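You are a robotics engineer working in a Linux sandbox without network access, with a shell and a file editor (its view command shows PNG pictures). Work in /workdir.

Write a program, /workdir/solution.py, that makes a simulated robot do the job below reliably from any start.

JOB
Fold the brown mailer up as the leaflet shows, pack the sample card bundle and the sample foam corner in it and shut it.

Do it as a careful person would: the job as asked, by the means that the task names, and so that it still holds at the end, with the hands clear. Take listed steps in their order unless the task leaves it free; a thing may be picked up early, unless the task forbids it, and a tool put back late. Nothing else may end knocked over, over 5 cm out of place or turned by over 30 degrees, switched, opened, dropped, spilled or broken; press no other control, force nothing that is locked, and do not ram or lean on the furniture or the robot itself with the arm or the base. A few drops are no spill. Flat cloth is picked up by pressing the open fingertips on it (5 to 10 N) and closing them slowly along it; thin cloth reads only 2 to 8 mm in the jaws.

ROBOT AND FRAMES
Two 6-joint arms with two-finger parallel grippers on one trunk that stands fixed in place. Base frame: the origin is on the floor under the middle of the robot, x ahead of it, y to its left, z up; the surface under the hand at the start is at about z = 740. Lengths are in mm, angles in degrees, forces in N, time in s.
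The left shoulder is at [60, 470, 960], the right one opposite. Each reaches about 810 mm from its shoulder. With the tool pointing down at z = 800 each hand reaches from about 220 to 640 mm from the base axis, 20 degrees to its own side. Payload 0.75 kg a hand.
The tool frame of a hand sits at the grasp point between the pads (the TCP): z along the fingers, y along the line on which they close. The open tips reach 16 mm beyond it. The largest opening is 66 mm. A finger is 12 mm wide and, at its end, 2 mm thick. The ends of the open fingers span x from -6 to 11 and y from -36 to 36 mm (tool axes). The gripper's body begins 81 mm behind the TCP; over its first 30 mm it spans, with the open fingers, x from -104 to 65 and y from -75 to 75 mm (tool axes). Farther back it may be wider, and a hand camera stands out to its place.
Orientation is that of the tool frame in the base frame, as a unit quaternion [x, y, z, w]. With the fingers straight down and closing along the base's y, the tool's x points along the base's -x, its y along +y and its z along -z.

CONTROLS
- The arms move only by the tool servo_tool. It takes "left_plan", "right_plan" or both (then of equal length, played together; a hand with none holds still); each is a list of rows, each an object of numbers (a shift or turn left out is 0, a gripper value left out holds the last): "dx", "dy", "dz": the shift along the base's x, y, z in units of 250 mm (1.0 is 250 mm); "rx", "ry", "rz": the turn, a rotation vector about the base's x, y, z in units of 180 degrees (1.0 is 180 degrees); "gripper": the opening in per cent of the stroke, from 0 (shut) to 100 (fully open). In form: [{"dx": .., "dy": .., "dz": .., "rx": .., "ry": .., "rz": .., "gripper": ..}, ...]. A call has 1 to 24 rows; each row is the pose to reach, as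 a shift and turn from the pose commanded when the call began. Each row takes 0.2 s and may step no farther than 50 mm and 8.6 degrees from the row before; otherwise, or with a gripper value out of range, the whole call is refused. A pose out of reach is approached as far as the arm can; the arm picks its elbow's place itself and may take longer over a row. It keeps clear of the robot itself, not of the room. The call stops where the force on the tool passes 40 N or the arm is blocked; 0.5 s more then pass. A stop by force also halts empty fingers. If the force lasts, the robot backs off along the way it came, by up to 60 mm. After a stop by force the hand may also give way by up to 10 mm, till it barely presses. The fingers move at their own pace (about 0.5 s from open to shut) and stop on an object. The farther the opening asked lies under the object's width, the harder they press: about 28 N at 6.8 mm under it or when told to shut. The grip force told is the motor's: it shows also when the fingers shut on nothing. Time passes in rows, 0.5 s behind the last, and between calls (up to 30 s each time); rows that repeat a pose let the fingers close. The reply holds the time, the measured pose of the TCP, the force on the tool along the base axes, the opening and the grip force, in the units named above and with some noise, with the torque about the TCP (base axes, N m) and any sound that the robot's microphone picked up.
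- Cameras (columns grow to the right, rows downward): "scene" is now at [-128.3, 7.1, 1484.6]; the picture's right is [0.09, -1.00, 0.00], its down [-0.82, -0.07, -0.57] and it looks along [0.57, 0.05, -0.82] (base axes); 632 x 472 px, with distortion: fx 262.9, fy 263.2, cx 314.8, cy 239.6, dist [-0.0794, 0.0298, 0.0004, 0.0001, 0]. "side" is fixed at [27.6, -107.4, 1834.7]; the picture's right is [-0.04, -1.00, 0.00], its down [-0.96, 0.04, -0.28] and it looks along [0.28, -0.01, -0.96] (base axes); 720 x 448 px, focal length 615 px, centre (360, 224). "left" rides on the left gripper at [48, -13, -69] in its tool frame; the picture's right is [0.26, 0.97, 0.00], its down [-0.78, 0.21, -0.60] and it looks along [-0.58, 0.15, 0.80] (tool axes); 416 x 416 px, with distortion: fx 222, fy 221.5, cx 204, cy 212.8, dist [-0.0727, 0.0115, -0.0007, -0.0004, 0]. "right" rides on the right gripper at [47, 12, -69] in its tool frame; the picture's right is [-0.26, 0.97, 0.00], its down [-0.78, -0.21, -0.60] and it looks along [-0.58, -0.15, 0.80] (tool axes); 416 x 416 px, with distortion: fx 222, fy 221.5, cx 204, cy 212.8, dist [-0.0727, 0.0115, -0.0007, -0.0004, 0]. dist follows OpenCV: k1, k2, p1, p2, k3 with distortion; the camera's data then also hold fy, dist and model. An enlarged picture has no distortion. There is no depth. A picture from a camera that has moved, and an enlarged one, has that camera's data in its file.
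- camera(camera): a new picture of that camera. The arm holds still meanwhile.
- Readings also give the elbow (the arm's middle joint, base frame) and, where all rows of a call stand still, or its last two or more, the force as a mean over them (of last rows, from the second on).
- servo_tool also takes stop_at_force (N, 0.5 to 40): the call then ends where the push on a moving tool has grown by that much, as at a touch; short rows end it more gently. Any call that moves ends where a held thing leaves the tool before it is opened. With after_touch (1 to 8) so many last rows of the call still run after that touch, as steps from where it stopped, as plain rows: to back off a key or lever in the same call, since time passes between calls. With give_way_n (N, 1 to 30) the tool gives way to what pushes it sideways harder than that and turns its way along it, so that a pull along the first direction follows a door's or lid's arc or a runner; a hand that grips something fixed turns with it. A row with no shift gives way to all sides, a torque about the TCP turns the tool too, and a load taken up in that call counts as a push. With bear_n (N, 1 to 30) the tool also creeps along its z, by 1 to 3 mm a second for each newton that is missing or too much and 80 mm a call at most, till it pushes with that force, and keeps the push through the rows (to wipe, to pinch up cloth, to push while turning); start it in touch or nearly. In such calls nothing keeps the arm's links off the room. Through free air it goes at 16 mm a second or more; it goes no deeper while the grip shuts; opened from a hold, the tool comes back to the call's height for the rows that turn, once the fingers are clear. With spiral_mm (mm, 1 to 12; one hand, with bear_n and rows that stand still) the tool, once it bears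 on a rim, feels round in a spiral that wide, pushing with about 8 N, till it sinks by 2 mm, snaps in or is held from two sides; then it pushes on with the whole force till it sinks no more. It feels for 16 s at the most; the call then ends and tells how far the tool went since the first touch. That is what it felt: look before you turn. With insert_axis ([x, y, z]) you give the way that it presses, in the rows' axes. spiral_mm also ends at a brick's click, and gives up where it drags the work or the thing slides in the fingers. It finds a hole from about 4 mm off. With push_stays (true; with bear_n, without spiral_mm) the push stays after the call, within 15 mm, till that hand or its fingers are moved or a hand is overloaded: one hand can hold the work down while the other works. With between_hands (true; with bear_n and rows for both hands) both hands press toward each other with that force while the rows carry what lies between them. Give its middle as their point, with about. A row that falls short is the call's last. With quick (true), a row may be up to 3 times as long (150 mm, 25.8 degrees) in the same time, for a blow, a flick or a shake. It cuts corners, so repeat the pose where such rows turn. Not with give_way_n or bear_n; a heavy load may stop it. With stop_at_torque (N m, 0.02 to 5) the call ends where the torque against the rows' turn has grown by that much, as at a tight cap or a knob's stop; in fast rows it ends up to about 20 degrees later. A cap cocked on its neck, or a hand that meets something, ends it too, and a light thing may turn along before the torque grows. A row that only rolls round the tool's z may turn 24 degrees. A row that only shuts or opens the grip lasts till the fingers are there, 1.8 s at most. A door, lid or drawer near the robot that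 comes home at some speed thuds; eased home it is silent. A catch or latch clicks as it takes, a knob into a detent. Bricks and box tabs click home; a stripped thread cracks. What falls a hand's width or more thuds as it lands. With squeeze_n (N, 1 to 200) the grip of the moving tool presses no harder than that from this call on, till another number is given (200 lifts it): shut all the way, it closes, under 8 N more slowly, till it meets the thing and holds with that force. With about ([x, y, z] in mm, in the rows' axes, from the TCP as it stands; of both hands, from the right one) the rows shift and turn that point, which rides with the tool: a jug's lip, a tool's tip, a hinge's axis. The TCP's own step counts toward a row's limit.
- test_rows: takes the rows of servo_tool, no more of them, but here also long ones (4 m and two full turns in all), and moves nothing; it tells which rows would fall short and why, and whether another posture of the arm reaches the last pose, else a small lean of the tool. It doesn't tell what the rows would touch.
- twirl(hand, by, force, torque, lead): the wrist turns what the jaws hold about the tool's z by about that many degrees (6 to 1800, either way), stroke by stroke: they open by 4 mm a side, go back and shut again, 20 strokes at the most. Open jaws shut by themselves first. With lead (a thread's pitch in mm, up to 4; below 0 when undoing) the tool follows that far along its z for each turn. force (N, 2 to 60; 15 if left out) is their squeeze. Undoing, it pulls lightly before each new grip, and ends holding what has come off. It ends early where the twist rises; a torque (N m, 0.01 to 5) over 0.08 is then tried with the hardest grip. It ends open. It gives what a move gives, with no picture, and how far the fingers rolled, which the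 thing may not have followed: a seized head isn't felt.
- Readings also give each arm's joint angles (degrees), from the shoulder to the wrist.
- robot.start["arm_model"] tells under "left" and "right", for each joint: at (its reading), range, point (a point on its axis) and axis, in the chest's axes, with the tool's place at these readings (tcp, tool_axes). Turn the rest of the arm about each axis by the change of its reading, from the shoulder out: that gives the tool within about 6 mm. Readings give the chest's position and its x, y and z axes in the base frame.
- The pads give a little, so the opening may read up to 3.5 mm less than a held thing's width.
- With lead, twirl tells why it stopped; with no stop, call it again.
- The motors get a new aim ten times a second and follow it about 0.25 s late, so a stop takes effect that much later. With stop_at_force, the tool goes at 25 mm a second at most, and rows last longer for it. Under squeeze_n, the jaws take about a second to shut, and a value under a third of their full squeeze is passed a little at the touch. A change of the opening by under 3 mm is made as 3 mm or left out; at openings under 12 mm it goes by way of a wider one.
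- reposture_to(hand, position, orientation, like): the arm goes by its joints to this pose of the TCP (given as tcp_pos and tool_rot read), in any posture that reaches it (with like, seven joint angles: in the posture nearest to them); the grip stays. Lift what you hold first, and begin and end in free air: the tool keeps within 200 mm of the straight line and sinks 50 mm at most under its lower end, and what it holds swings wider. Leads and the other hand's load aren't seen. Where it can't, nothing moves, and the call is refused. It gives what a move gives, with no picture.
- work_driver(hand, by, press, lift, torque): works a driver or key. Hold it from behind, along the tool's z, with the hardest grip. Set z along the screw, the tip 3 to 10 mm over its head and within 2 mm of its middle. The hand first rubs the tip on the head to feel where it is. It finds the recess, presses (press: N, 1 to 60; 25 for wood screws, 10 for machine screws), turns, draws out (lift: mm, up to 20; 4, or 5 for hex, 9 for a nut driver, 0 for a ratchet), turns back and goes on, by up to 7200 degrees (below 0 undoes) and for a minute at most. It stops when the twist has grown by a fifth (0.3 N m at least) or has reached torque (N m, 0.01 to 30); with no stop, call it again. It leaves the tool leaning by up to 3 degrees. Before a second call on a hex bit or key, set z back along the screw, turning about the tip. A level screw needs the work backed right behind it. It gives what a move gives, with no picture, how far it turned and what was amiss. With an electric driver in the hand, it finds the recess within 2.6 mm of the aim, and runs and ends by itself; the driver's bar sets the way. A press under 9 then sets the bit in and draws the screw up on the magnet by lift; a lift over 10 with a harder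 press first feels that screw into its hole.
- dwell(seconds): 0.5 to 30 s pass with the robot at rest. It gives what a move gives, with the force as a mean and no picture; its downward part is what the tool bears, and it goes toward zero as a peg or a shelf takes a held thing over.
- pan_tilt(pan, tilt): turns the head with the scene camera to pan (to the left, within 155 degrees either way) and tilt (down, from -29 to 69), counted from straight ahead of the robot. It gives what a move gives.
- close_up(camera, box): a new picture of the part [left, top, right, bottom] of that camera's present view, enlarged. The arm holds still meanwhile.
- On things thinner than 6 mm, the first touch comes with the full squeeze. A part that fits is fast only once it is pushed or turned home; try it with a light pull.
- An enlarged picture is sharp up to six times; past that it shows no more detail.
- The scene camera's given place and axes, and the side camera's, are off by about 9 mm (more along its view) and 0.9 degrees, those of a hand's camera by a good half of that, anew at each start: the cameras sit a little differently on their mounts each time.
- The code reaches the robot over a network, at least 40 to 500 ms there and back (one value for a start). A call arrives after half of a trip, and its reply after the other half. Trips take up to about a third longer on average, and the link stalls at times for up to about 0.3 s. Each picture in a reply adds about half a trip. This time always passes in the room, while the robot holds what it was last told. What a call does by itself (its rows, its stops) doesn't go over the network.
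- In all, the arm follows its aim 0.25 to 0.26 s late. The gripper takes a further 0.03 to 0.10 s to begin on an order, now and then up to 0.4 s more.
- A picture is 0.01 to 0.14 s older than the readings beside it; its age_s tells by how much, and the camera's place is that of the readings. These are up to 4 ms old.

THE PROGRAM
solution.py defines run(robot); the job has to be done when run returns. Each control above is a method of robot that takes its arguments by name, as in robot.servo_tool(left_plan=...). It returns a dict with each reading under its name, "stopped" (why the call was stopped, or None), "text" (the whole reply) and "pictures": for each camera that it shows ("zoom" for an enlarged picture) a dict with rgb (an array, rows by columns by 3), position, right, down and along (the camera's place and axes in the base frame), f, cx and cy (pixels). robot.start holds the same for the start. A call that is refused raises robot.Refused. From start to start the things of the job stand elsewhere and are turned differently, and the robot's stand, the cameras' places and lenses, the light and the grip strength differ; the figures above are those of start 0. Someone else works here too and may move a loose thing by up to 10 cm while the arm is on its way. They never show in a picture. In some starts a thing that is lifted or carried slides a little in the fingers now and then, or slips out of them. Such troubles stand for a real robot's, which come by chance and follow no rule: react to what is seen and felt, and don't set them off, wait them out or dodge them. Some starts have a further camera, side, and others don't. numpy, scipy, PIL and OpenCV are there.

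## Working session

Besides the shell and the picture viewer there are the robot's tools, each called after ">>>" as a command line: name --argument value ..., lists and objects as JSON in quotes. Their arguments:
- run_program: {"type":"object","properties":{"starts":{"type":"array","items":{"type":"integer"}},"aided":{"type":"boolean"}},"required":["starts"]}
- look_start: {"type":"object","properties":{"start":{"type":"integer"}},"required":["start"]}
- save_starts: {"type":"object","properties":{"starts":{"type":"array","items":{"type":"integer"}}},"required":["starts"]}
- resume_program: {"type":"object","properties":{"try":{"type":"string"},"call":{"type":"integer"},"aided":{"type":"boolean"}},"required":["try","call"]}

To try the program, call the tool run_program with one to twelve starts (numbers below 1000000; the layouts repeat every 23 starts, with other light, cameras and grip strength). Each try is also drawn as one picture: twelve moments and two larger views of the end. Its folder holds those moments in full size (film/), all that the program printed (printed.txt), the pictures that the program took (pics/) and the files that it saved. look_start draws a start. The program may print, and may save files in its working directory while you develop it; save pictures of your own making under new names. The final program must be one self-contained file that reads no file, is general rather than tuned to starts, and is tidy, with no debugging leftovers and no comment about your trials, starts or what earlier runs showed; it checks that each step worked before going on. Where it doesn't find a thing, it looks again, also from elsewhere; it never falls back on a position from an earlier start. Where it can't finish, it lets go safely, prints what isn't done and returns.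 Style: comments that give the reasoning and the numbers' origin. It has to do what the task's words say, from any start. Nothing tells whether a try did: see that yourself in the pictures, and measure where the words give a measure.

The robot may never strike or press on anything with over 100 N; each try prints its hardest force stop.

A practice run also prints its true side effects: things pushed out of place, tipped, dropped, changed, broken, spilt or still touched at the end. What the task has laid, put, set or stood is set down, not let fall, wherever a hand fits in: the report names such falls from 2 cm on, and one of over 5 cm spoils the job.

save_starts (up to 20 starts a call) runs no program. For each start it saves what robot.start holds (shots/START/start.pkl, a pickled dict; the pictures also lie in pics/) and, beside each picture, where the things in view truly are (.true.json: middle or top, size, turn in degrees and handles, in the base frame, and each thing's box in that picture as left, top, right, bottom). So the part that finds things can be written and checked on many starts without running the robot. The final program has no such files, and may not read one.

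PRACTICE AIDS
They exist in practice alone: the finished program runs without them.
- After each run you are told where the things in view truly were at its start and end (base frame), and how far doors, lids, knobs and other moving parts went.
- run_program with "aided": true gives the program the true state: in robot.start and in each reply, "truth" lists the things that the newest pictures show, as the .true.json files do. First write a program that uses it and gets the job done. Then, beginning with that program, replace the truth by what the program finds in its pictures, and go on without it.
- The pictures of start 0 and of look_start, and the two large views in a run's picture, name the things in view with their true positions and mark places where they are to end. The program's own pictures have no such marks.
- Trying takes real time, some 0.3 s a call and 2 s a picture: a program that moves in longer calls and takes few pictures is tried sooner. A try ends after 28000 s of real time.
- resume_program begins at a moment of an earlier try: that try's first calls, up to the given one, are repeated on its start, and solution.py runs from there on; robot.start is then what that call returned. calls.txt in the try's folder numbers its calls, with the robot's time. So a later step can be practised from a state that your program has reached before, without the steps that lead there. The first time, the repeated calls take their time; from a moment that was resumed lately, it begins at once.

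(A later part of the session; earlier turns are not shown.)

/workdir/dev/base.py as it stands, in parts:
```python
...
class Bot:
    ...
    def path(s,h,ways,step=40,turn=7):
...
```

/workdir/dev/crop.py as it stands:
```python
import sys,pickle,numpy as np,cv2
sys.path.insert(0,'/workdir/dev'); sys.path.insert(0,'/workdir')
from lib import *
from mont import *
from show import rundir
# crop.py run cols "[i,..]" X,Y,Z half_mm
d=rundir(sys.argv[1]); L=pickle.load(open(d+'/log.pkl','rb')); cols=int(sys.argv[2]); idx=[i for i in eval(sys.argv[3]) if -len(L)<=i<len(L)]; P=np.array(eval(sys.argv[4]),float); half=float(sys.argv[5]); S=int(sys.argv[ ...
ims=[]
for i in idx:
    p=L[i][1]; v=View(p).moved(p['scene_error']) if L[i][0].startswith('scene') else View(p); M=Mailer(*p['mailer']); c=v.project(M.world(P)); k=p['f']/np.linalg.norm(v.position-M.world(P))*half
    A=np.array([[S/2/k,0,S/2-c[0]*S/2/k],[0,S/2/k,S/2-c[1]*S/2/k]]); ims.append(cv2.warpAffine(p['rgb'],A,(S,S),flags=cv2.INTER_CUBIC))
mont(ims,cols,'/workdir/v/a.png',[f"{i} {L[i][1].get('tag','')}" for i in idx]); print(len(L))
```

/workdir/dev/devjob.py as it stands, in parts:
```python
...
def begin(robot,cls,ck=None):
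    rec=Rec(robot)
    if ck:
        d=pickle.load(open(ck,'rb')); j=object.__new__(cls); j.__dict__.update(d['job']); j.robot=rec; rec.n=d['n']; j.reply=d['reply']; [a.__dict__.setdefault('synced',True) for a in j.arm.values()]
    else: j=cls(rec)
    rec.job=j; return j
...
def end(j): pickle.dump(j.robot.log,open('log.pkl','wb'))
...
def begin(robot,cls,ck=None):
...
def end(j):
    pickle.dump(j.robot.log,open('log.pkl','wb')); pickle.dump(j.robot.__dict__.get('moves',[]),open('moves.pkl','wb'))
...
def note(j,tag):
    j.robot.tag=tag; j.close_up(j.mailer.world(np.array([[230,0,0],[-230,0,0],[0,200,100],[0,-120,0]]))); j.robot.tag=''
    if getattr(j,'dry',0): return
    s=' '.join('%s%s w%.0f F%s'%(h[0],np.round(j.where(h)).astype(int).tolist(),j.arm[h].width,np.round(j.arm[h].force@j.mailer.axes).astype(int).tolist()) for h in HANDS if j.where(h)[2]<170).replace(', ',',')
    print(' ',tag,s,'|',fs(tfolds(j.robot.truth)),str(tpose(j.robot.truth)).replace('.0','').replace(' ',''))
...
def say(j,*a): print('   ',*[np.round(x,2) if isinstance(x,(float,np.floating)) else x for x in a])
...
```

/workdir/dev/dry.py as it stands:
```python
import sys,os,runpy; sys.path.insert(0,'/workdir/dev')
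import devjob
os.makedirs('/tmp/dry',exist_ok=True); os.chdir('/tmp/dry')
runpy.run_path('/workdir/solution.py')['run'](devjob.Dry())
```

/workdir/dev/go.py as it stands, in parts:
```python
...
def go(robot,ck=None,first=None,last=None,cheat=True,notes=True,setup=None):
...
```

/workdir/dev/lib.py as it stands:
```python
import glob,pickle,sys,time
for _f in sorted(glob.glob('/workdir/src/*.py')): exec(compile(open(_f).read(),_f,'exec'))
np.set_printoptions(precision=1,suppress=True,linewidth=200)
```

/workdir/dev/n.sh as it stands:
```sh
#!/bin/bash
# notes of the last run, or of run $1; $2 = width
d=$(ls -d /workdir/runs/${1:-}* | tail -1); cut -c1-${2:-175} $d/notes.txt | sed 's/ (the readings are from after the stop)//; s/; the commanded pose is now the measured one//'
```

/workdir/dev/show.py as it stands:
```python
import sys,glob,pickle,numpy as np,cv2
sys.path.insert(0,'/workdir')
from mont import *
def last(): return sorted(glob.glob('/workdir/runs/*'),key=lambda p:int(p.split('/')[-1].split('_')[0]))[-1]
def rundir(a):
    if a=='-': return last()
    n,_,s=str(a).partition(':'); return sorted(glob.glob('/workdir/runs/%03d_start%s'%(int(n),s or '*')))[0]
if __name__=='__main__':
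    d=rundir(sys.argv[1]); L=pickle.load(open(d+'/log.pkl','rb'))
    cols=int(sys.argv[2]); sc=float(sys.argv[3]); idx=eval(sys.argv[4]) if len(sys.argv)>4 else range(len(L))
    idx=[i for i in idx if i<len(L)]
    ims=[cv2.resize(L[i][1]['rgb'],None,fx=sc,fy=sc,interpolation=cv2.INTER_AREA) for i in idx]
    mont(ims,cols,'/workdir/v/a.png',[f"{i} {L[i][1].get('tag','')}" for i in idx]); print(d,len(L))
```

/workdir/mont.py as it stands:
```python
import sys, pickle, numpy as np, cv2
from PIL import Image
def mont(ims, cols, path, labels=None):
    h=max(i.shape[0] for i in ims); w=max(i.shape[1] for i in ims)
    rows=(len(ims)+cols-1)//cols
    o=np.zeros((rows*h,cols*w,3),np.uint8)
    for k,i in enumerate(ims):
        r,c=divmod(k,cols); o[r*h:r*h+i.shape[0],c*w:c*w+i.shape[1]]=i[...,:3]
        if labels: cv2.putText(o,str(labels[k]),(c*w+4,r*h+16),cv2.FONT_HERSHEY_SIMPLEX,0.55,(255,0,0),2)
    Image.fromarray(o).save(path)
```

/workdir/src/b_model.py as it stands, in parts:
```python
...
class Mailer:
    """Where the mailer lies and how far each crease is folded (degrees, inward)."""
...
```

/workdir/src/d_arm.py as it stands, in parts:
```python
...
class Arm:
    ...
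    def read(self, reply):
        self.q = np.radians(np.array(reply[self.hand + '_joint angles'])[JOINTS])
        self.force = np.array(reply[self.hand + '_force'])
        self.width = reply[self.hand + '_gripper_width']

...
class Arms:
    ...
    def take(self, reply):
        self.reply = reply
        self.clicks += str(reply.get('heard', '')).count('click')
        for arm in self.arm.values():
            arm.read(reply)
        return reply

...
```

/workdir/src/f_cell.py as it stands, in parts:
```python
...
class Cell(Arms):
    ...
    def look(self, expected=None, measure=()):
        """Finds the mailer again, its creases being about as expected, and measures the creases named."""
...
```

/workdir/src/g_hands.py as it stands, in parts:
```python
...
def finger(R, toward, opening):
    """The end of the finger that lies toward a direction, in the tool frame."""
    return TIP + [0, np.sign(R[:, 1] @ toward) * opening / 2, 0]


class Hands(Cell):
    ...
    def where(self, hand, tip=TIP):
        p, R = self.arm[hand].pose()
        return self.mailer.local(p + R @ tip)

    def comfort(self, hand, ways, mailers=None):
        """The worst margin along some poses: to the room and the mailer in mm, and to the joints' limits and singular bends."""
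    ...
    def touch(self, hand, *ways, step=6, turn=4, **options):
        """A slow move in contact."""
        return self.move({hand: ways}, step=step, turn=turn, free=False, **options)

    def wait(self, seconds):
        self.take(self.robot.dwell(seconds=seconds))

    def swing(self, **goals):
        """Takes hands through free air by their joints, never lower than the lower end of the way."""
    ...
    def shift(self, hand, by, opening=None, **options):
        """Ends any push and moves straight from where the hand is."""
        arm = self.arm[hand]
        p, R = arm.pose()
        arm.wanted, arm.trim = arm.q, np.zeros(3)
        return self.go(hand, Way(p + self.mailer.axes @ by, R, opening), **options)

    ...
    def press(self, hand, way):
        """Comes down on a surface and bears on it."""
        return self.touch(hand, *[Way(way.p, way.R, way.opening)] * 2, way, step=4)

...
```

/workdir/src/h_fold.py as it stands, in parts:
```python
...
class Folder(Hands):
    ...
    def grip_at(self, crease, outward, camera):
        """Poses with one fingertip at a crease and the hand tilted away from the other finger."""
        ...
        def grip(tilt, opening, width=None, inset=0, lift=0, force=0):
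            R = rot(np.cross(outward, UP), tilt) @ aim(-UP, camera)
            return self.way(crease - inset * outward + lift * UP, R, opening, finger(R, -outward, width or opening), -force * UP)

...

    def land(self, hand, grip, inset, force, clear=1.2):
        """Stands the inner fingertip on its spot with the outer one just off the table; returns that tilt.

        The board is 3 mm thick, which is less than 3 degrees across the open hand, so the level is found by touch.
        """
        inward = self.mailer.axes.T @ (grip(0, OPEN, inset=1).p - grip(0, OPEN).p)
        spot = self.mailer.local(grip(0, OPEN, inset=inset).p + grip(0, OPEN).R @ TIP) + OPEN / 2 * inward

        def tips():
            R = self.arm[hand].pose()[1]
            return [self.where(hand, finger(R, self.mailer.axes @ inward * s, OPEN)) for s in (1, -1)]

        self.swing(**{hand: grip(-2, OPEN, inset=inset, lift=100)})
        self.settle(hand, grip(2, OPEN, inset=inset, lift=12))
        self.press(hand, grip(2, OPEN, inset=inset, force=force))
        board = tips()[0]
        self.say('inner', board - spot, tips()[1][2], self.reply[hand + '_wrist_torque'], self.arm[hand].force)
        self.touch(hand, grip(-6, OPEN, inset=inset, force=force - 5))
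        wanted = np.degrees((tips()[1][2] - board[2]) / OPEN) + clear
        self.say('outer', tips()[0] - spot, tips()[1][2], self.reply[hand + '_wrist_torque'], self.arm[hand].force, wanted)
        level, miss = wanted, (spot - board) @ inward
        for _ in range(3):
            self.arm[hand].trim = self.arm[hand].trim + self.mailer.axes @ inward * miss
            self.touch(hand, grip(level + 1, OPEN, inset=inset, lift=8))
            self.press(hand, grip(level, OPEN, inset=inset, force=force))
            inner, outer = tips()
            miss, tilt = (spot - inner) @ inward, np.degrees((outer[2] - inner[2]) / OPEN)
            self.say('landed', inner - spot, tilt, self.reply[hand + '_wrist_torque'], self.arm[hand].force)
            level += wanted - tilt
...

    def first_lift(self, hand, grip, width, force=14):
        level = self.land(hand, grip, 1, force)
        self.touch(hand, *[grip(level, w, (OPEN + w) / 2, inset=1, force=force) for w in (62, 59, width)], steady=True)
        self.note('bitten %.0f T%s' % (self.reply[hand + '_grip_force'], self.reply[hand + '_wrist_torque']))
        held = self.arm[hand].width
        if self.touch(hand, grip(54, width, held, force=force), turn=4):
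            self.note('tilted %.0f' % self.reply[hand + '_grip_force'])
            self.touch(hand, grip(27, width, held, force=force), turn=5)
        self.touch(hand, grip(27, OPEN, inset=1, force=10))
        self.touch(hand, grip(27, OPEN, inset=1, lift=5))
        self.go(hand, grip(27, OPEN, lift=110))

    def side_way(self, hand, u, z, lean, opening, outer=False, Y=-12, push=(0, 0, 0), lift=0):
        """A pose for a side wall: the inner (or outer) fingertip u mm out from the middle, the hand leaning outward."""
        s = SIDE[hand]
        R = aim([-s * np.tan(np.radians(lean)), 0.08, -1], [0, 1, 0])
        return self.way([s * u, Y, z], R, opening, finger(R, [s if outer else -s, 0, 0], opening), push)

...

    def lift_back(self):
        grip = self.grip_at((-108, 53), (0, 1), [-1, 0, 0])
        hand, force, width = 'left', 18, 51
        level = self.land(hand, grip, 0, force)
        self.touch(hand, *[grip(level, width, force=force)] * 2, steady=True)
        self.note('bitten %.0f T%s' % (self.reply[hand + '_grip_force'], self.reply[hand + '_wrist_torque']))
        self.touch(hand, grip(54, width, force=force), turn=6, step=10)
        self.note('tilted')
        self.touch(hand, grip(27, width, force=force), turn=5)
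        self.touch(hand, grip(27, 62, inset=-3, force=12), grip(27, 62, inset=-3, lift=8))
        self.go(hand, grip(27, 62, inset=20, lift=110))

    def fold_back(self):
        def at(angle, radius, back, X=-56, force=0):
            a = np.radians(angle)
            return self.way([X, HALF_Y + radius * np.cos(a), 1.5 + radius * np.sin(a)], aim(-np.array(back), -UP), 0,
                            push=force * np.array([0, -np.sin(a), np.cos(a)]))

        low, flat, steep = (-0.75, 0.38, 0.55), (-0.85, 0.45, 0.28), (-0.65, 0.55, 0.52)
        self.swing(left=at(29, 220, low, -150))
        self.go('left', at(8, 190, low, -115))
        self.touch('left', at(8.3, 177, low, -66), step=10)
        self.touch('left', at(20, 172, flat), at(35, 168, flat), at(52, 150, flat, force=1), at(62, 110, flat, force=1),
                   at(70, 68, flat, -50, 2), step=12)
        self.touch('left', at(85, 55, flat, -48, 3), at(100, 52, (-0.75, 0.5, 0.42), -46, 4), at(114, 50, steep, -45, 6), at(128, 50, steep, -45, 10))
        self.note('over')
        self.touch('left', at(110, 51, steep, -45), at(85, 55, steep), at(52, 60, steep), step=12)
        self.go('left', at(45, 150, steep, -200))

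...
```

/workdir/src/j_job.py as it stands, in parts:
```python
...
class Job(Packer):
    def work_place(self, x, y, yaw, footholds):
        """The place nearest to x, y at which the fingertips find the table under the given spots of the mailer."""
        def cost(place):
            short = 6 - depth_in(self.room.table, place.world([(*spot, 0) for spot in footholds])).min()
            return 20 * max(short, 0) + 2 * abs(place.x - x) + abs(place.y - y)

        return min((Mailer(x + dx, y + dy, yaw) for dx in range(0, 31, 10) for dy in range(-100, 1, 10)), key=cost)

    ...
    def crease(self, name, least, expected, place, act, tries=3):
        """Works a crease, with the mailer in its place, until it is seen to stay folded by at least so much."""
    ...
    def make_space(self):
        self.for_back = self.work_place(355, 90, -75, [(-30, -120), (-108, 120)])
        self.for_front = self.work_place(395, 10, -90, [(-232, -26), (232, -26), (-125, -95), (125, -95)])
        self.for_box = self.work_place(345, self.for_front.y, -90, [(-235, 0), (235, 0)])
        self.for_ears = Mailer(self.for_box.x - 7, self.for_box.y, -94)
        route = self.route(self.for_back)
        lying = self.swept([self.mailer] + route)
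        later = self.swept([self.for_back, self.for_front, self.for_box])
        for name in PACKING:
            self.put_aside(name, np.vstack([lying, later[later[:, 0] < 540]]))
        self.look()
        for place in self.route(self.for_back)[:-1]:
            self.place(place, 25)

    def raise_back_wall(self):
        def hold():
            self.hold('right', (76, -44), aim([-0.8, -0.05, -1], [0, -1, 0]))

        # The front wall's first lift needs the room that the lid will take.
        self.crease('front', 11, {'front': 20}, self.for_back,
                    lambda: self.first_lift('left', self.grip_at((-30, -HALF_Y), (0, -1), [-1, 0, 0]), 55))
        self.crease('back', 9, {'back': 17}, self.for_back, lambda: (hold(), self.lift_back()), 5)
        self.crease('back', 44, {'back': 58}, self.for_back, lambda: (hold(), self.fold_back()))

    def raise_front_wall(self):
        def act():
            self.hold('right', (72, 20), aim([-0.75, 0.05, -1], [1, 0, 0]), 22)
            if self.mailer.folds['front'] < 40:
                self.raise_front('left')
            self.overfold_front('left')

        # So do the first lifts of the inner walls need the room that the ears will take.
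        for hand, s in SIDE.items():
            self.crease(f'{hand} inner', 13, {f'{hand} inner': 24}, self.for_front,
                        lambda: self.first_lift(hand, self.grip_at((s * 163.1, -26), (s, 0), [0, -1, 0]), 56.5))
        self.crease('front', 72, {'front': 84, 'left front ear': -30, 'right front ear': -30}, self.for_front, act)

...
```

```bash
cd /workdir; cat > solution.py <<'E'
import sys; sys.path.insert(0,'/workdir/dev')
from go import *
def run(robot):
    j=begin(robot,Job,'/workdir/runs/088_start2/ck_130.pkl')
    for place in ((355,90,-75),(345,100,-70),(345,120,-70),(355,120,-75),(340,110,-65)):
        j.mailer=Mailer(*place)
        for cam in ([0,-1,0],[0,1,0]):
            g=j.grip_at((-82,185),(-1,0),cam)
            print(place,cam,[round(j.comfort('left',[g(t,55,lift=0)],[Mailer(0,900,0)]),0) for t in (0,20,40,46,50,54)], 'front', [round(j.comfort('left',[j.grip_at((-30, -HALF_Y), (0, -1), [-1, 0, 0])(t,55)],[Mailer(0,900,0)])) for t in (0,54)])
E
ST=2 python3 dev/dry.py
```

```text
(355, 90, -75) [0, -1, 0] [30, np.float64(23.0), -inf, -inf, -inf, -inf] front [0, 30]
(355, 90, -75) [0, 1, 0] [np.float64(30.0), np.float64(25.0), -inf, -inf, -inf, -inf] front [0, 30]
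(345, 100, -70) [0, -1, 0] [30, 30, np.float64(8.0), -inf, -inf, -inf] front [0, 30]
(345, 100, -70) [0, 1, 0] [30, 30, np.float64(9.0), -inf, -inf, -inf] front [0, 30]
(345, 120, -70) [0, -1, 0] [30, 30, np.float64(15.0), np.float64(4.0), -inf, -inf] front [0, 30]
(345, 120, -70) [0, 1, 0] [30, 30, np.float64(16.0), np.float64(6.0), -inf, -inf] front [0, 30]
(355, 120, -75) [0, -1, 0] [30, 30, np.float64(2.0), -inf, -inf, -inf] front [0, 30]
(355, 120, -75) [0, 1, 0] [np.float64(27.0), 30, np.float64(4.0), -inf, -inf, -inf] front [0, 30]
(340, 110, -65) [0, -1, 0] [30, 30, np.float64(20.0), np.float64(11.0), -inf, -inf] front [0, 30]
(340, 110, -65) [0, 1, 0] [30, 30, np.float64(21.0), np.float64(12.0), np.float64(5.0), -inf] front [0, 30]
```

```bash
cd /workdir; python3 - <<'E'
import re
p='src/h_fold.py'; s=open(p).read()
a=s.index("    def lift_back(self):"); b=s.index("    def fold_back(self):")
s=s[:a]+'''    def hook_lid(self):
        """One finger slides under the lifted wing and raises the lid far enough for the hand to get behind it."""
        def at(X, angle, lean=44, height=1.5):
            a = np.radians(angle)
            R = rot([1, 0, 0], 0.4 * angle) @ aim([np.tan(np.radians(lean)), 0, -1], [0, 1, 0])
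            return self.way([X, HALF_Y + 122 * np.cos(a), height + 122 * np.sin(a)], R, 40, finger(R, [-1, 0, 0], 40))

        self.swing(left=at(-200, 0, height=100))
        self.go('left', at(-160, 0, height=14))
        self.touch('left', at(-150, 0), at(-108, 0), step=9)
        self.note('under')
        self.touch('left', at(-98, 8, 48), at(-92, 20, 55), at(-90, 35, 60), at(-90, 50, 60), step=9)
        self.note('hooked')
        self.touch('left', at(-92, 32, 60), at(-125, 12, 52), step=14)
        self.go('left', at(-190, 14, 52), at(-220, 14, 52, 70))

'''+s[b:]
s=s.replace("def first_lift(self, hand, grip, width, force=14):","def first_lift(self, hand, grip, width, tilt=54, force=14):").replace("if self.touch(hand, grip(54, width, held","if self.touch(hand, grip(tilt, width, held")
s=s.replace('''        self.touch('left', at(20, 172, flat), at(35, 168, flat), at(52, 150, flat, force=1), at(62, 110, flat, force=1),
                   at(70, 68, flat, -50, 2), step=12)
        self.touch('left', at(85, 55, flat, -48, 3), at(100, 52, (-0.75, 0.5, 0.42), -46, 4), at(114, 50, steep, -45, 6), at(128, 50, steep, -45, 10))
''','''        self.note('in')
        self.touch('left', at(20, 172, flat), at(35, 168, flat), at(52, 150, flat, force=1), at(62, 120, flat, force=1),
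                   at(72, 95, flat, -50, 2), step=12)
        self.note('72')
        self.touch('left', at(86, 80, flat, -48, 3), at(100, 68, (-0.75, 0.5, 0.42), -46, 4), at(114, 62, steep, -45, 5), at(128, 60, steep, -45, 8))
''').replace("at(110, 51, steep, -45), at(85, 55, steep), at(52, 60, steep), step=12)","at(110, 58, steep, -45), at(85, 58, steep), at(52, 60, steep), step=12)")
open(p,'w').write(s)
p='src/j_job.py'; s=open(p).read()
a=s.index("    def raise_back_wall(self):"); b=s.index("    def raise_front_wall(self):")
s=s[:a]+'''    def raise_back_wall(self):
        def act():
            self.hold('right', (55, -35), aim([-1.1, -0.05, -1], [0, -1, 0]), 22)
            if self.mailer.folds['back'] < 16:
                self.hook_lid()
            self.fold_back()

        # The front wall's first lift needs the room that the lid will take.
        self.crease('front', 11, {'front': 20}, self.for_back,
                    lambda: self.first_lift('left', self.grip_at((30, -HALF_Y), (0, -1), [-1, 0, 0]), 55))
        self.crease('left wing', 9, {'left wing': 18}, self.for_back,
                    lambda: self.first_lift('left', self.grip_at((-82, 178), (-1, 0), [0, 1, 0]), 49, 45))
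        self.crease('back', 44, {'back': 58}, self.for_back, act)

'''+s[b:]
s=s.replace("self.work_place(355, 90, -75, [(-30, -120), (-108, 120)])","self.work_place(338, 112, -65, [(30, -120), (-150, 178)])")
open(p,'w').write(s)
E
cat > solution.py <<'E'
import sys; sys.path.insert(0,'/workdir/dev')
from go import *
def setup(j): j.for_back=j.work_place(338, 112, -65, [(30, -120), (-150, 178)]); print(j.for_back.x,j.for_back.y)
def run(robot): go(robot,'087_start2:space',last='back',setup=setup)
E
ST=2 PAN=body python3 dev/dry.py | cut -c1-220
```

```text
338 112
   ! land:98 touch:40 l deck=-3(rail);
   ! land:104 touch:40 l deck=0(rail);
   ! press:99 touch:40 l deck=-1(rail);
   ! first_lift:116 touch:40 l deck=-0(rail);
   ! first_lift:119 touch:40 l deck=10(rail);
   ! first_lift:119 touch:40 l lim=7(j1);
== back
```

```bash
cd /workdir; sed -i 's/self.grip_at((30, -HALF_Y), (0, -1), \[-1, 0, 0\]), 55)/self.grip_at((60, -HALF_Y), (0, -1), [-1, 0, 0]), 55)/; s/\[(30, -120), (-150, 178)\]/[(60, -120), (-150, 178)]/' src/j_job.py; sed -i 's/(30, -120)/(60, -120)/' solution.py; ST=2 PAN=body python3 dev/dry.py | cut -c1-220;  ST=2 PAN=all python3 dev/dry.py | cut -c1-220 | grep -A30 hook
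```

```text
338 112
   ! first_lift:119 touch:40 l lim=7(j1);
== back
   ! hook_lid:202 touch:40 l f-:left wing=-1;
   ! shift:65 go:36 r f-:base=4; r f+:base=5;
== back
```

>>> resume_program --try "087_start2" --call 74 --aided true

```text
start 2: the program ran to its end; ended at 260 s after 79 calls; force stops 0; side effects: none; picture: runs/091_start2/film.png
truly, at the start (base frame, mm): brown mailer middle [254.0, -22.0, 741.0], turned -71.0 degrees; sample card bundle middle [280.0, 314.0, 748.0], turned 172.0 degrees; brown mailer inside top [257.0, -21.0, 743.0], turned -71.0 degrees; sample foam corner middle [371.0, -319.0, 748.0], turned 179.0 degrees; brown mailer right inner wall middle [315.0, -207.0, 741.0], turned to 0.0 degrees (shut 90.0, open 0.0); brown mailer right back ear middle [372.0, -104.0, 741.0], turned to 0.0 degrees (shut 90.0, open 0.0); brown mailer right wall top middle [304.0, -174.0, 741.0], turned to 0.0 degrees (shut 90.0, open 0.0); brown mailer left back ear middle [299.0, 114.0, 741.0], turned to 0.0 degrees (shut 90.0, open 0.0); brown mailer right outer wall middle [293.0, -141.0, 741.0], turned to -0.0 degrees (shut 90.0, open 0.0); brown mailer left lid wing middle [386.0, 133.0, 741.0], turned to 0.0 degrees (shut 90.0, open 0.0); brown mailer right lid wing middle [453.0, -67.0, 741.0], turned to 0.0 degrees (shut 90.0, open 0.0); brown mailer left outer wall middle [214.0, 96.0, 741.0], turned to -0.0 degrees (shut 90.0, open 0.0); brown mailer left wall top middle [203.0, 129.0, 741.0], turned to 0.0 degrees (shut 90.0, open 0.0); brown mailer left inner wall middle [192.0, 162.0, 741.0], turned to 0.0 degrees (shut 90.0, open 0.0); mailer leaflet middle [581.0, -322.0, 873.0], turned -94.0 degrees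; brown mailer back wall middle [337.0, 6.0, 741.0], turned to -0.0 degrees (shut 90.0, open 0.0)
truly, at the end (base frame, mm): brown mailer middle [335.0, 115.0, 742.0], turned -64.0 degrees; sample card bundle middle [368.0, 443.0, 748.0], turned 150.0 degrees; brown mailer inside top [339.0, 117.0, 743.0], turned -64.0 degrees; sample foam corner middle [371.0, -319.0, 748.0], turned 179.0 degrees; brown mailer left inner wall middle [249.0, 289.0, 742.0], turned to -0.1 degrees (shut 90.0, open 0.0); brown mailer left wall top middle [264.0, 259.0, 742.0], turned to 0.0 degrees (shut 90.0, open 0.0); brown mailer left back ear middle [362.0, 257.0, 742.0], turned to 0.1 degrees (shut 90.0, open 0.0); brown mailer left outer wall middle [280.0, 227.0, 742.0], turned to 0.1 degrees (shut 90.0, open 0.0); brown mailer left lid wing middle [445.0, 287.0, 742.0], turned to 0.1 degrees (shut 90.0, open 0.0); mailer leaflet middle [581.0, -322.0, 873.0], turned -94.0 degrees; brown mailer left front ear middle [207.0, 180.0, 742.0], turned to 0.3 degrees (shut 90.0, open 0.0); brown mailer back wall middle [414.0, 154.0, 742.0], turned to -0.0 degrees (shut 90.0, open 0.0); brown mailer lid middle [492.0, 193.0, 742.0], turned to 0.0 degrees (shut 90.0, open 0.0); brown mailer tuck flap middle [566.0, 229.0, 742.0], turned to 0.0 degrees (shut 90.0, open 0.0); brown mailer front wall middle [257.0, 76.0, 742.0], turned to 0.0 degrees (shut 90.0, open 0.0); brown mailer right inner wall middle [421.0, -59.0, 742.0], turned to 0.0 degrees (shut 90.0, open 0.0)
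truly, parts that move: brown mailer right inner wall turns from 90 (shut) to 0 (open) degrees: 0 at the start, 0 to 0.1 on the way, 0 at the end; brown mailer right back ear turns from 90 (shut) to 0 (open) degrees: 0 at the start, 0 to 0.4 on the way, 0.4 at the end; brown mailer right wall top turns from 90 (shut) to 0 (open) degrees: 0 at the start, -0.1 to 0 on the way, -0.1 at the end; brown mailer left back ear turns from 90 (shut) to 0 (open) degrees: 0 at the start, 0 to 0.1 on the way, 0.1 at the end; brown mailer right outer wall turns from 90 (shut) to 0 (open) degrees: -0 at the start, -0 to 0.2 on the way, 0.2 at the end; brown mailer left lid wing turns from 90 (shut) to 0 (open) degrees: 0 at the start, 0 to 0.1 on the way, 0.1 at the end; brown mailer right lid wing turns from 90 (shut) to 0 (open) degrees: 0 at the start, 0 to 0.4 on the way, 0.3 at the end; brown mailer left outer wall turns from 90 (shut) to 0 (open) degrees: -0 at the start, -0 to 0.1 on the way, 0.1 at the end
FAILED the front panel does not stay folded
```

```bash
cd /workdir; dev/n.sh
```

```text
338 112
    drag (-60, 88, 5) (195, 0, 5)
#84 look 335 94 -64 (+4 +1 -0 t0)  
    drag (-125, 35, 5) (195, 0, 5)
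#94 look 338 107 -64 (+5 +1 -0 t0)  
    inner [-0.9 -1.1 -0.6] 5.35 [0.3, -0.53, 0.11] [-3.   1.4 20.2]
    outer [-0.9 -1.5  2.4] 0.03 [-0.22, 0.74, -0.22] [-4.9  8.4 21.6] -1.69
    landed [2.6 3.2 1.7] -1.78 [-0.19, 0.51, 0.1] [ 2.6 -2.6 18.4]
    landed [ 1.3  0.7 -0.2] -2.29 [0.41, -0.55, 0.0] [ 0.9 -1.7 20. ]
  bitten 8 T[0.43, -0.48, 0.13] l[61,-89,3] w58 F[3,-1,20] |  [334,108,-64,0]
  tilted 0 l[62,-76,26] w53 F[1,0,16] |  [334,108,-64,0]
#115 look 338 112 -64 (+5 +1 -0 t0) front=-4/0 
    inner [-1.7  1.2 -0.1] 6.04 [0.35, -0.59, 0.11] [-2.4  0.5 21.2]
    outer [-1.3  0.9  3.2] 0.57 [-0.15, 0.74, -0.23] [-5.2  9.3 20.3] -1.67
    landed [-0.1  3.3  0.9] -1.7 [-0.23, 0.72, -0.14] [ 0.8  0.4 23. ]
    landed [-0.  -0.7 -0.5] -2.28 [0.42, -0.52, -0.02] [ 1.1 -2.4 19.5]
  bitten 8 T[0.43, -0.56, 0.08] l[59,-89,3] w58 F[1,-1,21] |  [334,112,-64,0]
  tilted 0 l[61,-76,27] w53 F[3,0,15] |  [334,112,-64,0]
#134 look 339 114 -64 (+5 +1 +0 t0) front=-4/0 
    inner [ 3.3  0.4 -0.1] 5.92 [0.34, -0.55, -0.01] [-0.3 -2.5 19. ]
    outer [2.8 0.  3.1] 0.55 [-0.11, 0.52, -0.07] [-2.6  4.7 15.1] -1.7
    landed [3.  3.1 1.4] -1.78 [-0.28, 0.61, -0.08] [ 1.   0.8 21.5]
    landed [ 3.7  0.6 -0.1] -2.27 [0.33, -0.5, 0.03] [ 1.2 -2.  17.3]
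  bitten 10 T[0.48, -0.62, 0.01] l[63,-90,2] w59 F[3,0,22] |  [335,115,-64,0]
  tilted 0 l[64,-76,27] w52 F[1,0,15] |  [335,115,-64,0]
#153 look 340 116 -64 (+5 +1 +0 t0) front=-5/0 
FAILED the front panel does not stay folded
```

```bash
cd /workdir; grep -h -B4 -A3 bitten runs/08[78]*/notes.txt | cut -c1-170 | head -90; grep -l -i "bitten\|bite" runs/*/printed.txt | tr '\n' ' '; python3 dev/crop.py - 3 "[2,3,5,6,8,9]" "(60,-90,0)" 60 330
```

```text
#94 look 255 141 -78 (+4 +0 +0 t0)  
CK space 94
#104 look 357 100 -76 (+4 +0 +1 t0)  
#114 look 361 96 -76 (+4 +0 +0 t0)  
  bitten 1 T[-0.11, 0.68, 0.05] l[-31,-92,4] w50 F[-5,-4,25] |  [357,96,-76,0]
  tilted 0 l[-28,-80,24] w47 F[-1,-3,21] |  [357,96,-76,0]
#130 look 363 97 -76 (+4 +1 +0 t0) front=-4/0 
  bitten 2 T[-0.15, 0.69, 0.0] l[-30,-91,4] w51 F[-6,-5,27] |  [360,96,-76,0]
  tilted 0 l[-28,-79,25] w47 F[-3,-3,23] |  [360,96,-76,0]
#143 look 366 97 -76 (+5 +1 +0 t0) front=-4/0 
  bitten 2 T[-0.19, 0.77, -0.01] l[-32,-91,4] w51 F[-7,-5,29] |  [362,96,-76,0]
  tilted 0 l[-30,-79,24] w47 F[-4,-4,23] |  [362,96,-76,0]
#158 look 369 97 -76 (+4 +1 +0 t0) front=-4/0 
FAILED the front panel does not stay folded
--
#74 look 258 -22 -72 (+4 +0 -1 t0)  
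CK space 74
#84 look 354 73 -74 (+4 +0 +0 t0)  
#94 look 360 85 -73 (+5 +1 -0 t0)  
  bitten 1 T[0.03, 0.77, 0.1] l[-27,-93,4] w51 F[-2,-4,27] |  [356,83,-73,0]
  tilted 0 l[-26,-81,24] w47 F[1,-2,21] |  [356,83,-73,0]
#110 look 362 85 -73 (+5 +1 +0 t0) front=-4/0 
  bitten 0 T[-0.19, 0.66, -0.01] l[-28,-91,4] w50 F[-5,-3,26] |  [357,84,-73,0]
  tilted 0 l[-27,-78,24] w46 F[-1,-2,21] |  [357,84,-73,0]
#124 look 363 85 -73 (+4 +1 +0 t0) front=-4/0 
  bitten 2 T[-0.2, 0.68, 0.06] l[-30,-92,4] w51 F[-3,-5,24] |  [359,85,-73,0]
  tilted 0 l[-28,-80,24] w47 F[0,-2,20] |  [359,85,-73,0]
#138 look 366 86 -73 (+5 +1 +0 t0) front=-4/0 
FAILED the front panel does not stay folded
--
#73 look 350 -48 -77 (+3 -0 +0 t0)  
#85 look 356 113 -75 (+1 -0 +1 t0)  
CK space 85
#95 look 359 91 -76 (+1 +0 +1 t0)  
  bitten 2 T[-0.12, 0.91, -0.07] l[-32,-92,5] w51 F[-9,-5,32] |  [359,91,-77,0]
  tilted 0 l[-31,-79,24] w46 F[-5,-3,23] |  [359,91,-77,0]
#110 look 363 90 -76 (+1 -0 +1 t0) front=-1/0 
STOP 114 stopped in row 9 (left hand): the force on the tool passed its limit at 40 N (the readings are from after the stop); the commanded pose is now the measured one
  bitten 22 T[0.4, -0.87, 0.33] l[-32,-86,3] w61 F[-4,-4,29] |  [364,90,-77,0]
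STOP 118 stopped in row 9 (left hand): the force on the tool passed its limit at 40 N (the readings are from after the stop); the commanded pose is now the measured one
#126 look 369 92 -77 (+1 -0 +0 t0) front=3/6 
#136 look 356 89 -75 (+0 -0 +1 t0)  
  bitten 3 T[-0.01, 0.63, -0.1] l[-32,-92,5] w51 F[-6,-5,19] | front=3 [355,89,-76,3]
  tilted 0 l[-29,-80,25] w48 F[-6,-5,13] | front=3 [355,89,-76,3]
#152 look 368 90 -75 (+1 +0 +1 t0) front=3/6 
FAILED the front panel does not stay folded
--
    inner [-0.1 -0.2 -0.5] 5.81 [0.31, -0.61, 0.07] [-1.2  0.6 20.2]
    outer [ 0.3 -0.8  3.1] 0.18 [-0.21, 1.12, -0.2] [-2.6  6.  34.2] -1.92
    landed [-0.   1.3 -0.7] -2.34 [0.3, -0.62, -0.01] [ 0.4 -0.3 20.6]
STOP 101 stopped in row 4 (left hand): the force on the tool passed its limit at 40 N (the readings are from after the stop); the commanded pose is now the measured one
  bitten 0 T[-0.03, 0.01, 0.01] l[-29,-89,2] w59 F[0,-1,0] |  [360,84,-74,0]
  tilted 0 l[-28,-76,26] w53 F[2,-1,16] |  [359,84,-73,0]
#113 look 364 86 -74 (+5 +1 +0 t0) front=-4/0 
    inner [ 1.6  0.9 -0.4] 5.74 [0.3, -0.52, 0.08] [-1.2 -1.5 19.4]
    outer [ 1.3 -0.1  3.7] 0.58 [-0.09, 0.75, -0.03] [-1.3  1.5 21.8] -1.64
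    landed [ 0.8  1.4 -0.4] -2.06 [0.33, -0.64, 0.02] [ 0.2 -0.2 19.9]
  bitten 15 T[0.36, -0.63, 0.16] l[-30,-88,3] w60 F[-5,-2,22] |  [361,85,-74,0]
  tilted 10 l[-28,-75,30] w59 F[-3,-1,21] | front=56 [361,85,-74,0]
#130 look 365 86 -74 (+5 +1 +0 t0) front=20/23 
    inner [-0.2 -0.2 -0. ] 6.28 [-0.18, 0.74, -0.15] [ 1.5 -0.4 23.8]
    outer [-0.2  1.1  4.1] 0.92 [0.44, -0.78, 0.12] [-5.8  3.8 26.9] -1.65
    landed [ 0.5 -0.6 -0.7] -1.72 [-0.17, 0.68, 0.06] [ 1.6 -2.2 21.9]
  bitten 15 T[-0.1, 0.7, -0.16] l[-108,85,3] w57 F[3,5,23] r[76,-44,4] w0 F[-2,2,25] | front=23 [360,85,-74,0]
  tilted l[-110,71,24] w48 F[1,2,22] r[75,-44,4] w0 F[-1,3,24] | front=23 lbe=5 [359,85,-73,0]
#150 look 361 84 -72 (+4 +0 -0 t0) back=2/-0 
    inner [-0.4 -0.9 -0.7] 5.62 [-0.17, 0.64, -0.12] [ 0.5  0.7 22.8]
    outer [-0.   0.6  3.5] 0.7 [0.45, -0.77, 0.16] [-6.   4.5 27.8] -1.23
    landed [ 2.  -0.3 -0.5] -1.3 [-0.23, 0.61, 0.03] [ 2.3 -3.1 21. ]
  bitten 18 T[-0.09, 0.67, -0.2] l[-106,85,4] w58 F[4,4,23] r[75,-43,4] w0 F[-3,3,23] | front=23 [357,84,-72,0]
  tilted l[-109,71,24] w48 F[2,3,18] r[75,-43,4] w0 F[-3,3,24] | front=23 lbe=5 [355,84,-71,0]
#171 look 357 83 -71 (+4 +0 +0 t0) back=2/-0 
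#181 look 361 84 -73 (+4 +1 -0 t0)  
    inner [-0.2 -0.4 -0.4] 5.92 [-0.22, 0.89, -0.1] [ 1.8  0.  26. ]
    outer [-0.4  1.1  3.9] 0.56 [0.47, -0.85, 0.1] [-7.   4.7 28. ] -1.66
    landed [ 1.2  0.3 -0.4] -1.59 [-0.2, 0.65, 0.03] [ 2.1 -2.1 22.5]
  bitten 15 T[-0.11, 0.71, 0.0] l[-106,85,3] w57 F[3,4,24] r[76,-45,4] w0 F[0,2,26] | front=23 [356,83,-73,0]
  tilted l[-109,72,23] w48 F[4,3,17] r[76,-45,4] w0 F[-1,1,26] | front=23 lbe=6 [355,83,-72,0]
#201 look 358 84 -72 (+4 +1 +0 t0) back=2/0 
#211 look 361 85 -73 (+5 +0 -0 t0)  
    inner [ 1.9  1.  -0.1] 6.46 [-0.23, 0.68, -0.1] [ 1.7 -0.7 23.4]
    outer [1.9 1.5 3.3] 0.19 [0.43, -0.75, 0.07] [-5.5  3.5 26.2] -2.23
    landed [ 4.4 -2.  -0.7] -2.31 [-0.2, 0.76, 0.12] [ 1.5 -1.2 22.8]
    landed [ 3.   1.1 -0.7] -2.25 [-0.22, 0.84, 0.1] [ 1.9 -1.3 25.1]
  bitten 15 T[-0.11, 0.75, -0.18] l[-105,86,3] w57 F[2,4,24] r[77,-43,4] w0 F[-2,4,24] | front=23 [356,85,-73,0]
  tilted l[-107,72,24] w48 F[3,3,19] r[76,-43,4] w0 F[-3,4,25] | front=23 lbe=4 [355,85,-73,0]
#235 look 357 84 -72 (+4 +0 -0 t0) back=3/0 
#245 look 360 84 -73 (+5 +1 +0 t0)  
    inner [-1.   0.6 -0.7] 5.54 [-0.19, 0.94, -0.16] [ 0.3  2.7 28.9]
    outer [-1.2  1.5  3.5] 0.24 [0.51, -0.82, 0.11] [-7.1  5.1 29.8] -1.66
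runs/030_start12/printed.txt runs/031_start12/printed.txt runs/033_start12/printed.txt runs/034_start12/printed.txt runs/042_start12/printed.txt runs/043_start12/printed.txt runs/044_start12/printed.txt runs/045_start12/printed.txt runs/046_start12/printed.txt runs/047_start12/printed.txt runs/048_start12/printed.txt runs/051_start12/printed.txt 11
```

View /workdir/v/a.png

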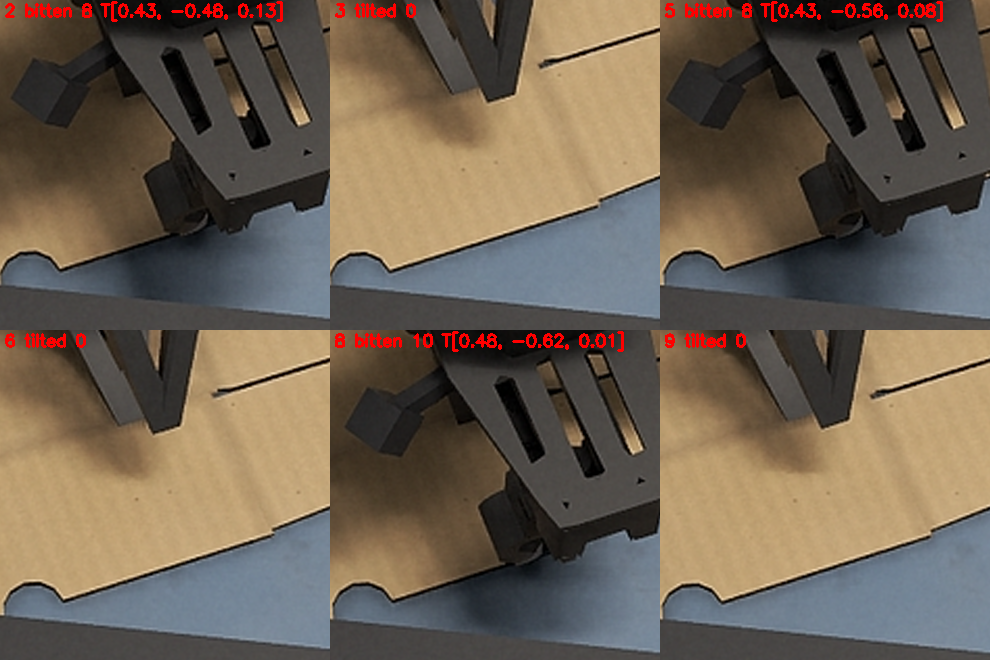

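```bash
cd /workdir; cat > solution.py <<'E'
import sys; sys.path.insert(0,'/workdir/dev')
from go import *
def bite(j,hand,grip,name,force,S,clear,tilt=54):
    level=j.land(hand,grip,1,force,clear); a=j.arm[hand]
    def st(t): print(t,'w%.1f g%.0f'%(a.width,j.reply[hand+'_grip_force']),np.round(a.force@j.mailer.axes),j.reply[hand+'_wrist_torque'],np.round(j.where(hand),1))
    j.touch(hand,*[grip(level,45,63,inset=1,force=force)]*2,steady=True,squeeze_n=S); st('bit')
    j.wait(1); st('wait')
    held=a.width
    if held>50:
        for t in (8,25,tilt):
            j.touch(hand,grip(t,45,held,force=force),turn=4); st('t%d'%t)
            if a.width<48: break
    j.note('end')
    j.touch(hand,grip(min(t,27) if held>50 else 3,OPEN,inset=1,force=10),squeeze_n=200); j.touch(hand,grip(20,OPEN,inset=1,lift=5)); j.go(hand,grip(20,OPEN,lift=110))
    j.clear(); j.look({name:10},[name]); return j.mailer.folds[name]>8
def run(robot):
    j=begin(robot,Job,'/workdir/runs/091_start2/ck_94.pkl'); D=getattr(j,'dry',0); j.cheat=True
    sys.stdout=open('notes.txt','w',buffering=1); j.say=lambda *a:a[0]=='landed' and say(j,*a)
    try:
        for force,S,clear in ((20,10,1.0),(24,10,0.8),(24,14,0.8)):
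            print('front',force,S,clear)
            if bite(j,'left',j.grip_at((60,-HALF_Y),(0,-1),[-1,0,0]),'front',force,S,clear): break
    finally: end(j)
E
```

```text
(no output)
```

>>> resume_program --try "091_start2" --call 94 --aided true

```text
start 2: the program ran to its end; ended at 213 s after 39 calls; force stops 0; side effects: none; picture: runs/092_start2/film.png
truly, at the start (base frame, mm): brown mailer middle [254.0, -22.0, 741.0], turned -71.0 degrees; sample card bundle middle [280.0, 314.0, 748.0], turned 172.0 degrees; brown mailer inside top [257.0, -21.0, 743.0], turned -71.0 degrees; sample foam corner middle [371.0, -319.0, 748.0], turned 179.0 degrees; brown mailer right inner wall middle [315.0, -207.0, 741.0], turned to 0.0 degrees (shut 90.0, open 0.0); brown mailer right back ear middle [372.0, -104.0, 741.0], turned to 0.0 degrees (shut 90.0, open 0.0); brown mailer right wall top middle [304.0, -174.0, 741.0], turned to 0.0 degrees (shut 90.0, open 0.0); brown mailer left back ear middle [299.0, 114.0, 741.0], turned to 0.0 degrees (shut 90.0, open 0.0); brown mailer right outer wall middle [293.0, -141.0, 741.0], turned to -0.0 degrees (shut 90.0, open 0.0); brown mailer left lid wing middle [386.0, 133.0, 741.0], turned to 0.0 degrees (shut 90.0, open 0.0); brown mailer right lid wing middle [453.0, -67.0, 741.0], turned to 0.0 degrees (shut 90.0, open 0.0); brown mailer left outer wall middle [214.0, 96.0, 741.0], turned to -0.0 degrees (shut 90.0, open 0.0); brown mailer left wall top middle [203.0, 129.0, 741.0], turned to 0.0 degrees (shut 90.0, open 0.0); brown mailer left inner wall middle [192.0, 162.0, 741.0], turned to 0.0 degrees (shut 90.0, open 0.0); mailer leaflet middle [581.0, -322.0, 873.0], turned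 -94.0 degrees; brown mailer back wall middle [337.0, 6.0, 741.0], turned to -0.0 degrees (shut 90.0, open 0.0)
truly, at the end (base frame, mm): brown mailer middle [332.0, 112.0, 742.0], turned -65.0 degrees; sample card bundle middle [368.0, 443.0, 748.0], turned 150.0 degrees; brown mailer inside top [335.0, 114.0, 743.0], turned -65.0 degrees; sample foam corner middle [371.0, -319.0, 748.0], turned 179.0 degrees; brown mailer left inner wall middle [250.0, 288.0, 742.0], turned to 0.0 degrees (shut 90.0, open 0.0); brown mailer left wall top middle [264.0, 257.0, 742.0], turned to 0.1 degrees (shut 90.0, open 0.0); brown mailer left back ear middle [362.0, 253.0, 742.0], turned to 0.1 degrees (shut 90.0, open 0.0); brown mailer left outer wall middle [279.0, 225.0, 742.0], turned to 0.1 degrees (shut 90.0, open 0.0); brown mailer left lid wing middle [446.0, 281.0, 742.0], turned to 0.1 degrees (shut 90.0, open 0.0); brown mailer left front ear middle [208.0, 181.0, 756.0], turned to 0.0 degrees (shut 90.0, open 0.0); mailer leaflet middle [581.0, -322.0, 873.0], turned -94.0 degrees; brown mailer back wall middle [412.0, 149.0, 742.0], turned to -0.0 degrees (shut 90.0, open 0.0); brown mailer lid middle [490.0, 186.0, 742.0], turned to 0.0 degrees (shut 90.0, open 0.0); brown mailer front wall middle [256.0, 77.0, 757.0], turned to 29.1 degrees (shut 90.0, open 0.0); brown mailer tuck flap middle [565.0, 221.0, 742.0], turned to 0.0 degrees (shut 90.0, open 0.0); brown mailer right inner wall middle [414.0, -64.0, 742.0], turned to 0.0 degrees (shut 90.0, open 0.0)
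truly, parts that move: brown mailer right inner wall turns from 90 (shut) to 0 (open) degrees: 0 at the start, 0 to 0.1 on the way, 0 at the end; brown mailer right back ear turns from 90 (shut) to 0 (open) degrees: 0 at the start, 0 to 0 on the way, 0 at the end; brown mailer right wall top turns from 90 (shut) to 0 (open) degrees: 0 at the start, -0.1 to 0 on the way, -0 at the end; brown mailer left back ear turns from 90 (shut) to 0 (open) degrees: 0 at the start, 0 to 0.1 on the way, 0.1 at the end; brown mailer right outer wall turns from 90 (shut) to 0 (open) degrees: -0 at the start, -0 to 0.1 on the way, 0.1 at the end; brown mailer left lid wing turns from 90 (shut) to 0 (open) degrees: 0 at the start, 0 to 0.1 on the way, 0.1 at the end; brown mailer right lid wing turns from 90 (shut) to 0 (open) degrees: 0 at the start, 0 to 0 on the way, 0 at the end; brown mailer left outer wall turns from 90 (shut) to 0 (open) degrees: -0 at the start, -0 to 0.1 on the way, 0.1 at the end
```

```bash
cd /workdir; dev/n.sh
```

```text
front 20 10 1.0
    landed [ 1.3 -0.3 -0.5] -1.79 [0.43, -0.63, -0.09] [ 1.3 -4.  22.4]
bit w63.8 g10 [ 3.  1. 27.] [0.55, -0.84, 0.07] [ 60.7 -87.4   2.4]
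wait w63.8 g10 [ 4. -1. 25.] [0.55, -0.78, 0.01] [ 60.7 -87.7   2.4]
t8 w62.9 g9 [ 0. -0. 20.] [0.35, -0.73, -0.13] [ 60.6 -87.9   7.6]
t25 w45.3 g0 [-1.  3. 21.] [0.31, -0.34, -0.07] [ 60.5 -79.4  13.6]
  end l[61,-79,14] w45 F[-1,3,21] | front=7 [332,106,-64,0]
#113 look 338 108 -65 (+5 +0 -1 t0) front=2/7 
front 24 10 0.8
    landed [ 3.6  2.3 -0. ] -2.45 [0.66, -0.89, -0.07] [ 0.6 -4.8 30. ]
    landed [ 4.3  0.4 -0.1] -1.71 [0.59, -0.79, -0.04] [ 1.3 -4.4 28.9]
bit w64.5 g10 [ 3.  1. 30.] [0.67, -0.86, 0.04] [ 63.7 -86.9   2. ]
wait w64.5 g10 [ 4. -1. 30.] [0.65, -0.91, 0.05] [ 63.7 -86.9   2. ]
t8 w64.0 g8 [ 3.  1. 18.] [0.31, -0.73, -0.18] [ 63.6 -87.1   7.9]
t25 w63.1 g8 [-1.  0. 26.] [0.45, -0.8, -0.2] [ 64.2 -84.7  17.3]
t54 w59.4 g9 [ 1. -0. 26.] [0.28, -0.38, -0.01] [ 64.6 -75.   29.8]
  end l[65,-75,30] w59 F[1,0,26] | front=62 [332,111,-65,0]
#133 look 337 113 -65 (+5 +1 -0 t0) front=25/29 
```

```bash
cd /workdir; python3 - <<'E'
p='src/h_fold.py'; s=open(p).read()
a=s.index("    def first_lift(self"); b=s.index("    def side_way(self")
s=s[:a]+'''    def first_lift(self, hand, grip, span, tilt=54, force=23):
        """Bites a flat panel between its crease and its free edge, span mm away, and tilts it up.

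        Only the friction of the inner fingertip holds against the squeeze, so that is limited to 0.6 of the push.
        """
        level, shut = self.land(hand, grip, 1, force), span - 14
        self.touch(hand, *[grip(level, shut, (OPEN + span) / 2, inset=1, force=force)] * 2, steady=True, squeeze_n=0.6 * force)
        held = self.arm[hand].width
        self.say('bitten', held, self.reply[hand + '_grip_force'], self.arm[hand].force)
        if held > span - 7 and self.touch(hand, grip(tilt, shut, held, force=force), turn=6):
            self.say('tilted', self.arm[hand].width, self.reply[hand + '_grip_force'], self.arm[hand].force)
            self.touch(hand, grip(25, shut, held, force=12), turn=6)
        self.shift(hand, 0 * UP, OPEN, free=False, squeeze_n=200)
        self.shift(hand, 10 * UP, free=False)
        self.go(hand, grip(25, OPEN, lift=110))

'''+s[b:]
s=s.replace("force, clear=1.2)","force, clear=0.8)")
s=s.replace("""        self.say('inner', board - spot, tips()[1][2], self.reply[hand + '_wrist_torque'], self.arm[hand].force)\n""","").replace("""        self.say('outer', tips()[0] - spot, tips()[1][2], self.reply[hand + '_wrist_torque'], self.arm[hand].force, wanted)\n""","")
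s=s.replace("self.press(hand, grip(2, OPEN, inset=inset, force=force))","self.press(hand, grip(2, OPEN, inset=inset, force=14))").replace("inset=inset, force=force - 5))","inset=inset, force=9))")
open(p,'w').write(s)
p='src/j_job.py'; s=open(p).read()
s=s.replace("[-1, 0, 0]), 55))","[-1, 0, 0]), 63), 5)").replace("[0, 1, 0]), 49, 45))","[0, 1, 0]), 56, 45), 5)").replace("[0, -1, 0]), 56.5))","[0, -1, 0]), 63), 5)")
open(p,'w').write(s)
E
grep -n "first_lift" src/j_job.py
cat > solution.py <<'E'
import sys; sys.path.insert(0,'/workdir/dev')
from go import *
def run(robot): go(robot,'091_start2:94',first='back',last='back')
E
ST=2 PAN=body python3 dev/dry.py | cut -c1-220
```

```text
66:                    lambda: self.first_lift('left', self.grip_at((60, -HALF_Y), (0, -1), [-1, 0, 0]), 63), 5)
68:                    lambda: self.first_lift('left', self.grip_at((-82, 178), (-1, 0), [0, 1, 0]), 56, 45), 5)
81:                        lambda: self.first_lift(hand, self.grip_at((s * 163.1, -26), (s, 0), [0, -1, 0]), 63), 5)
== back
```

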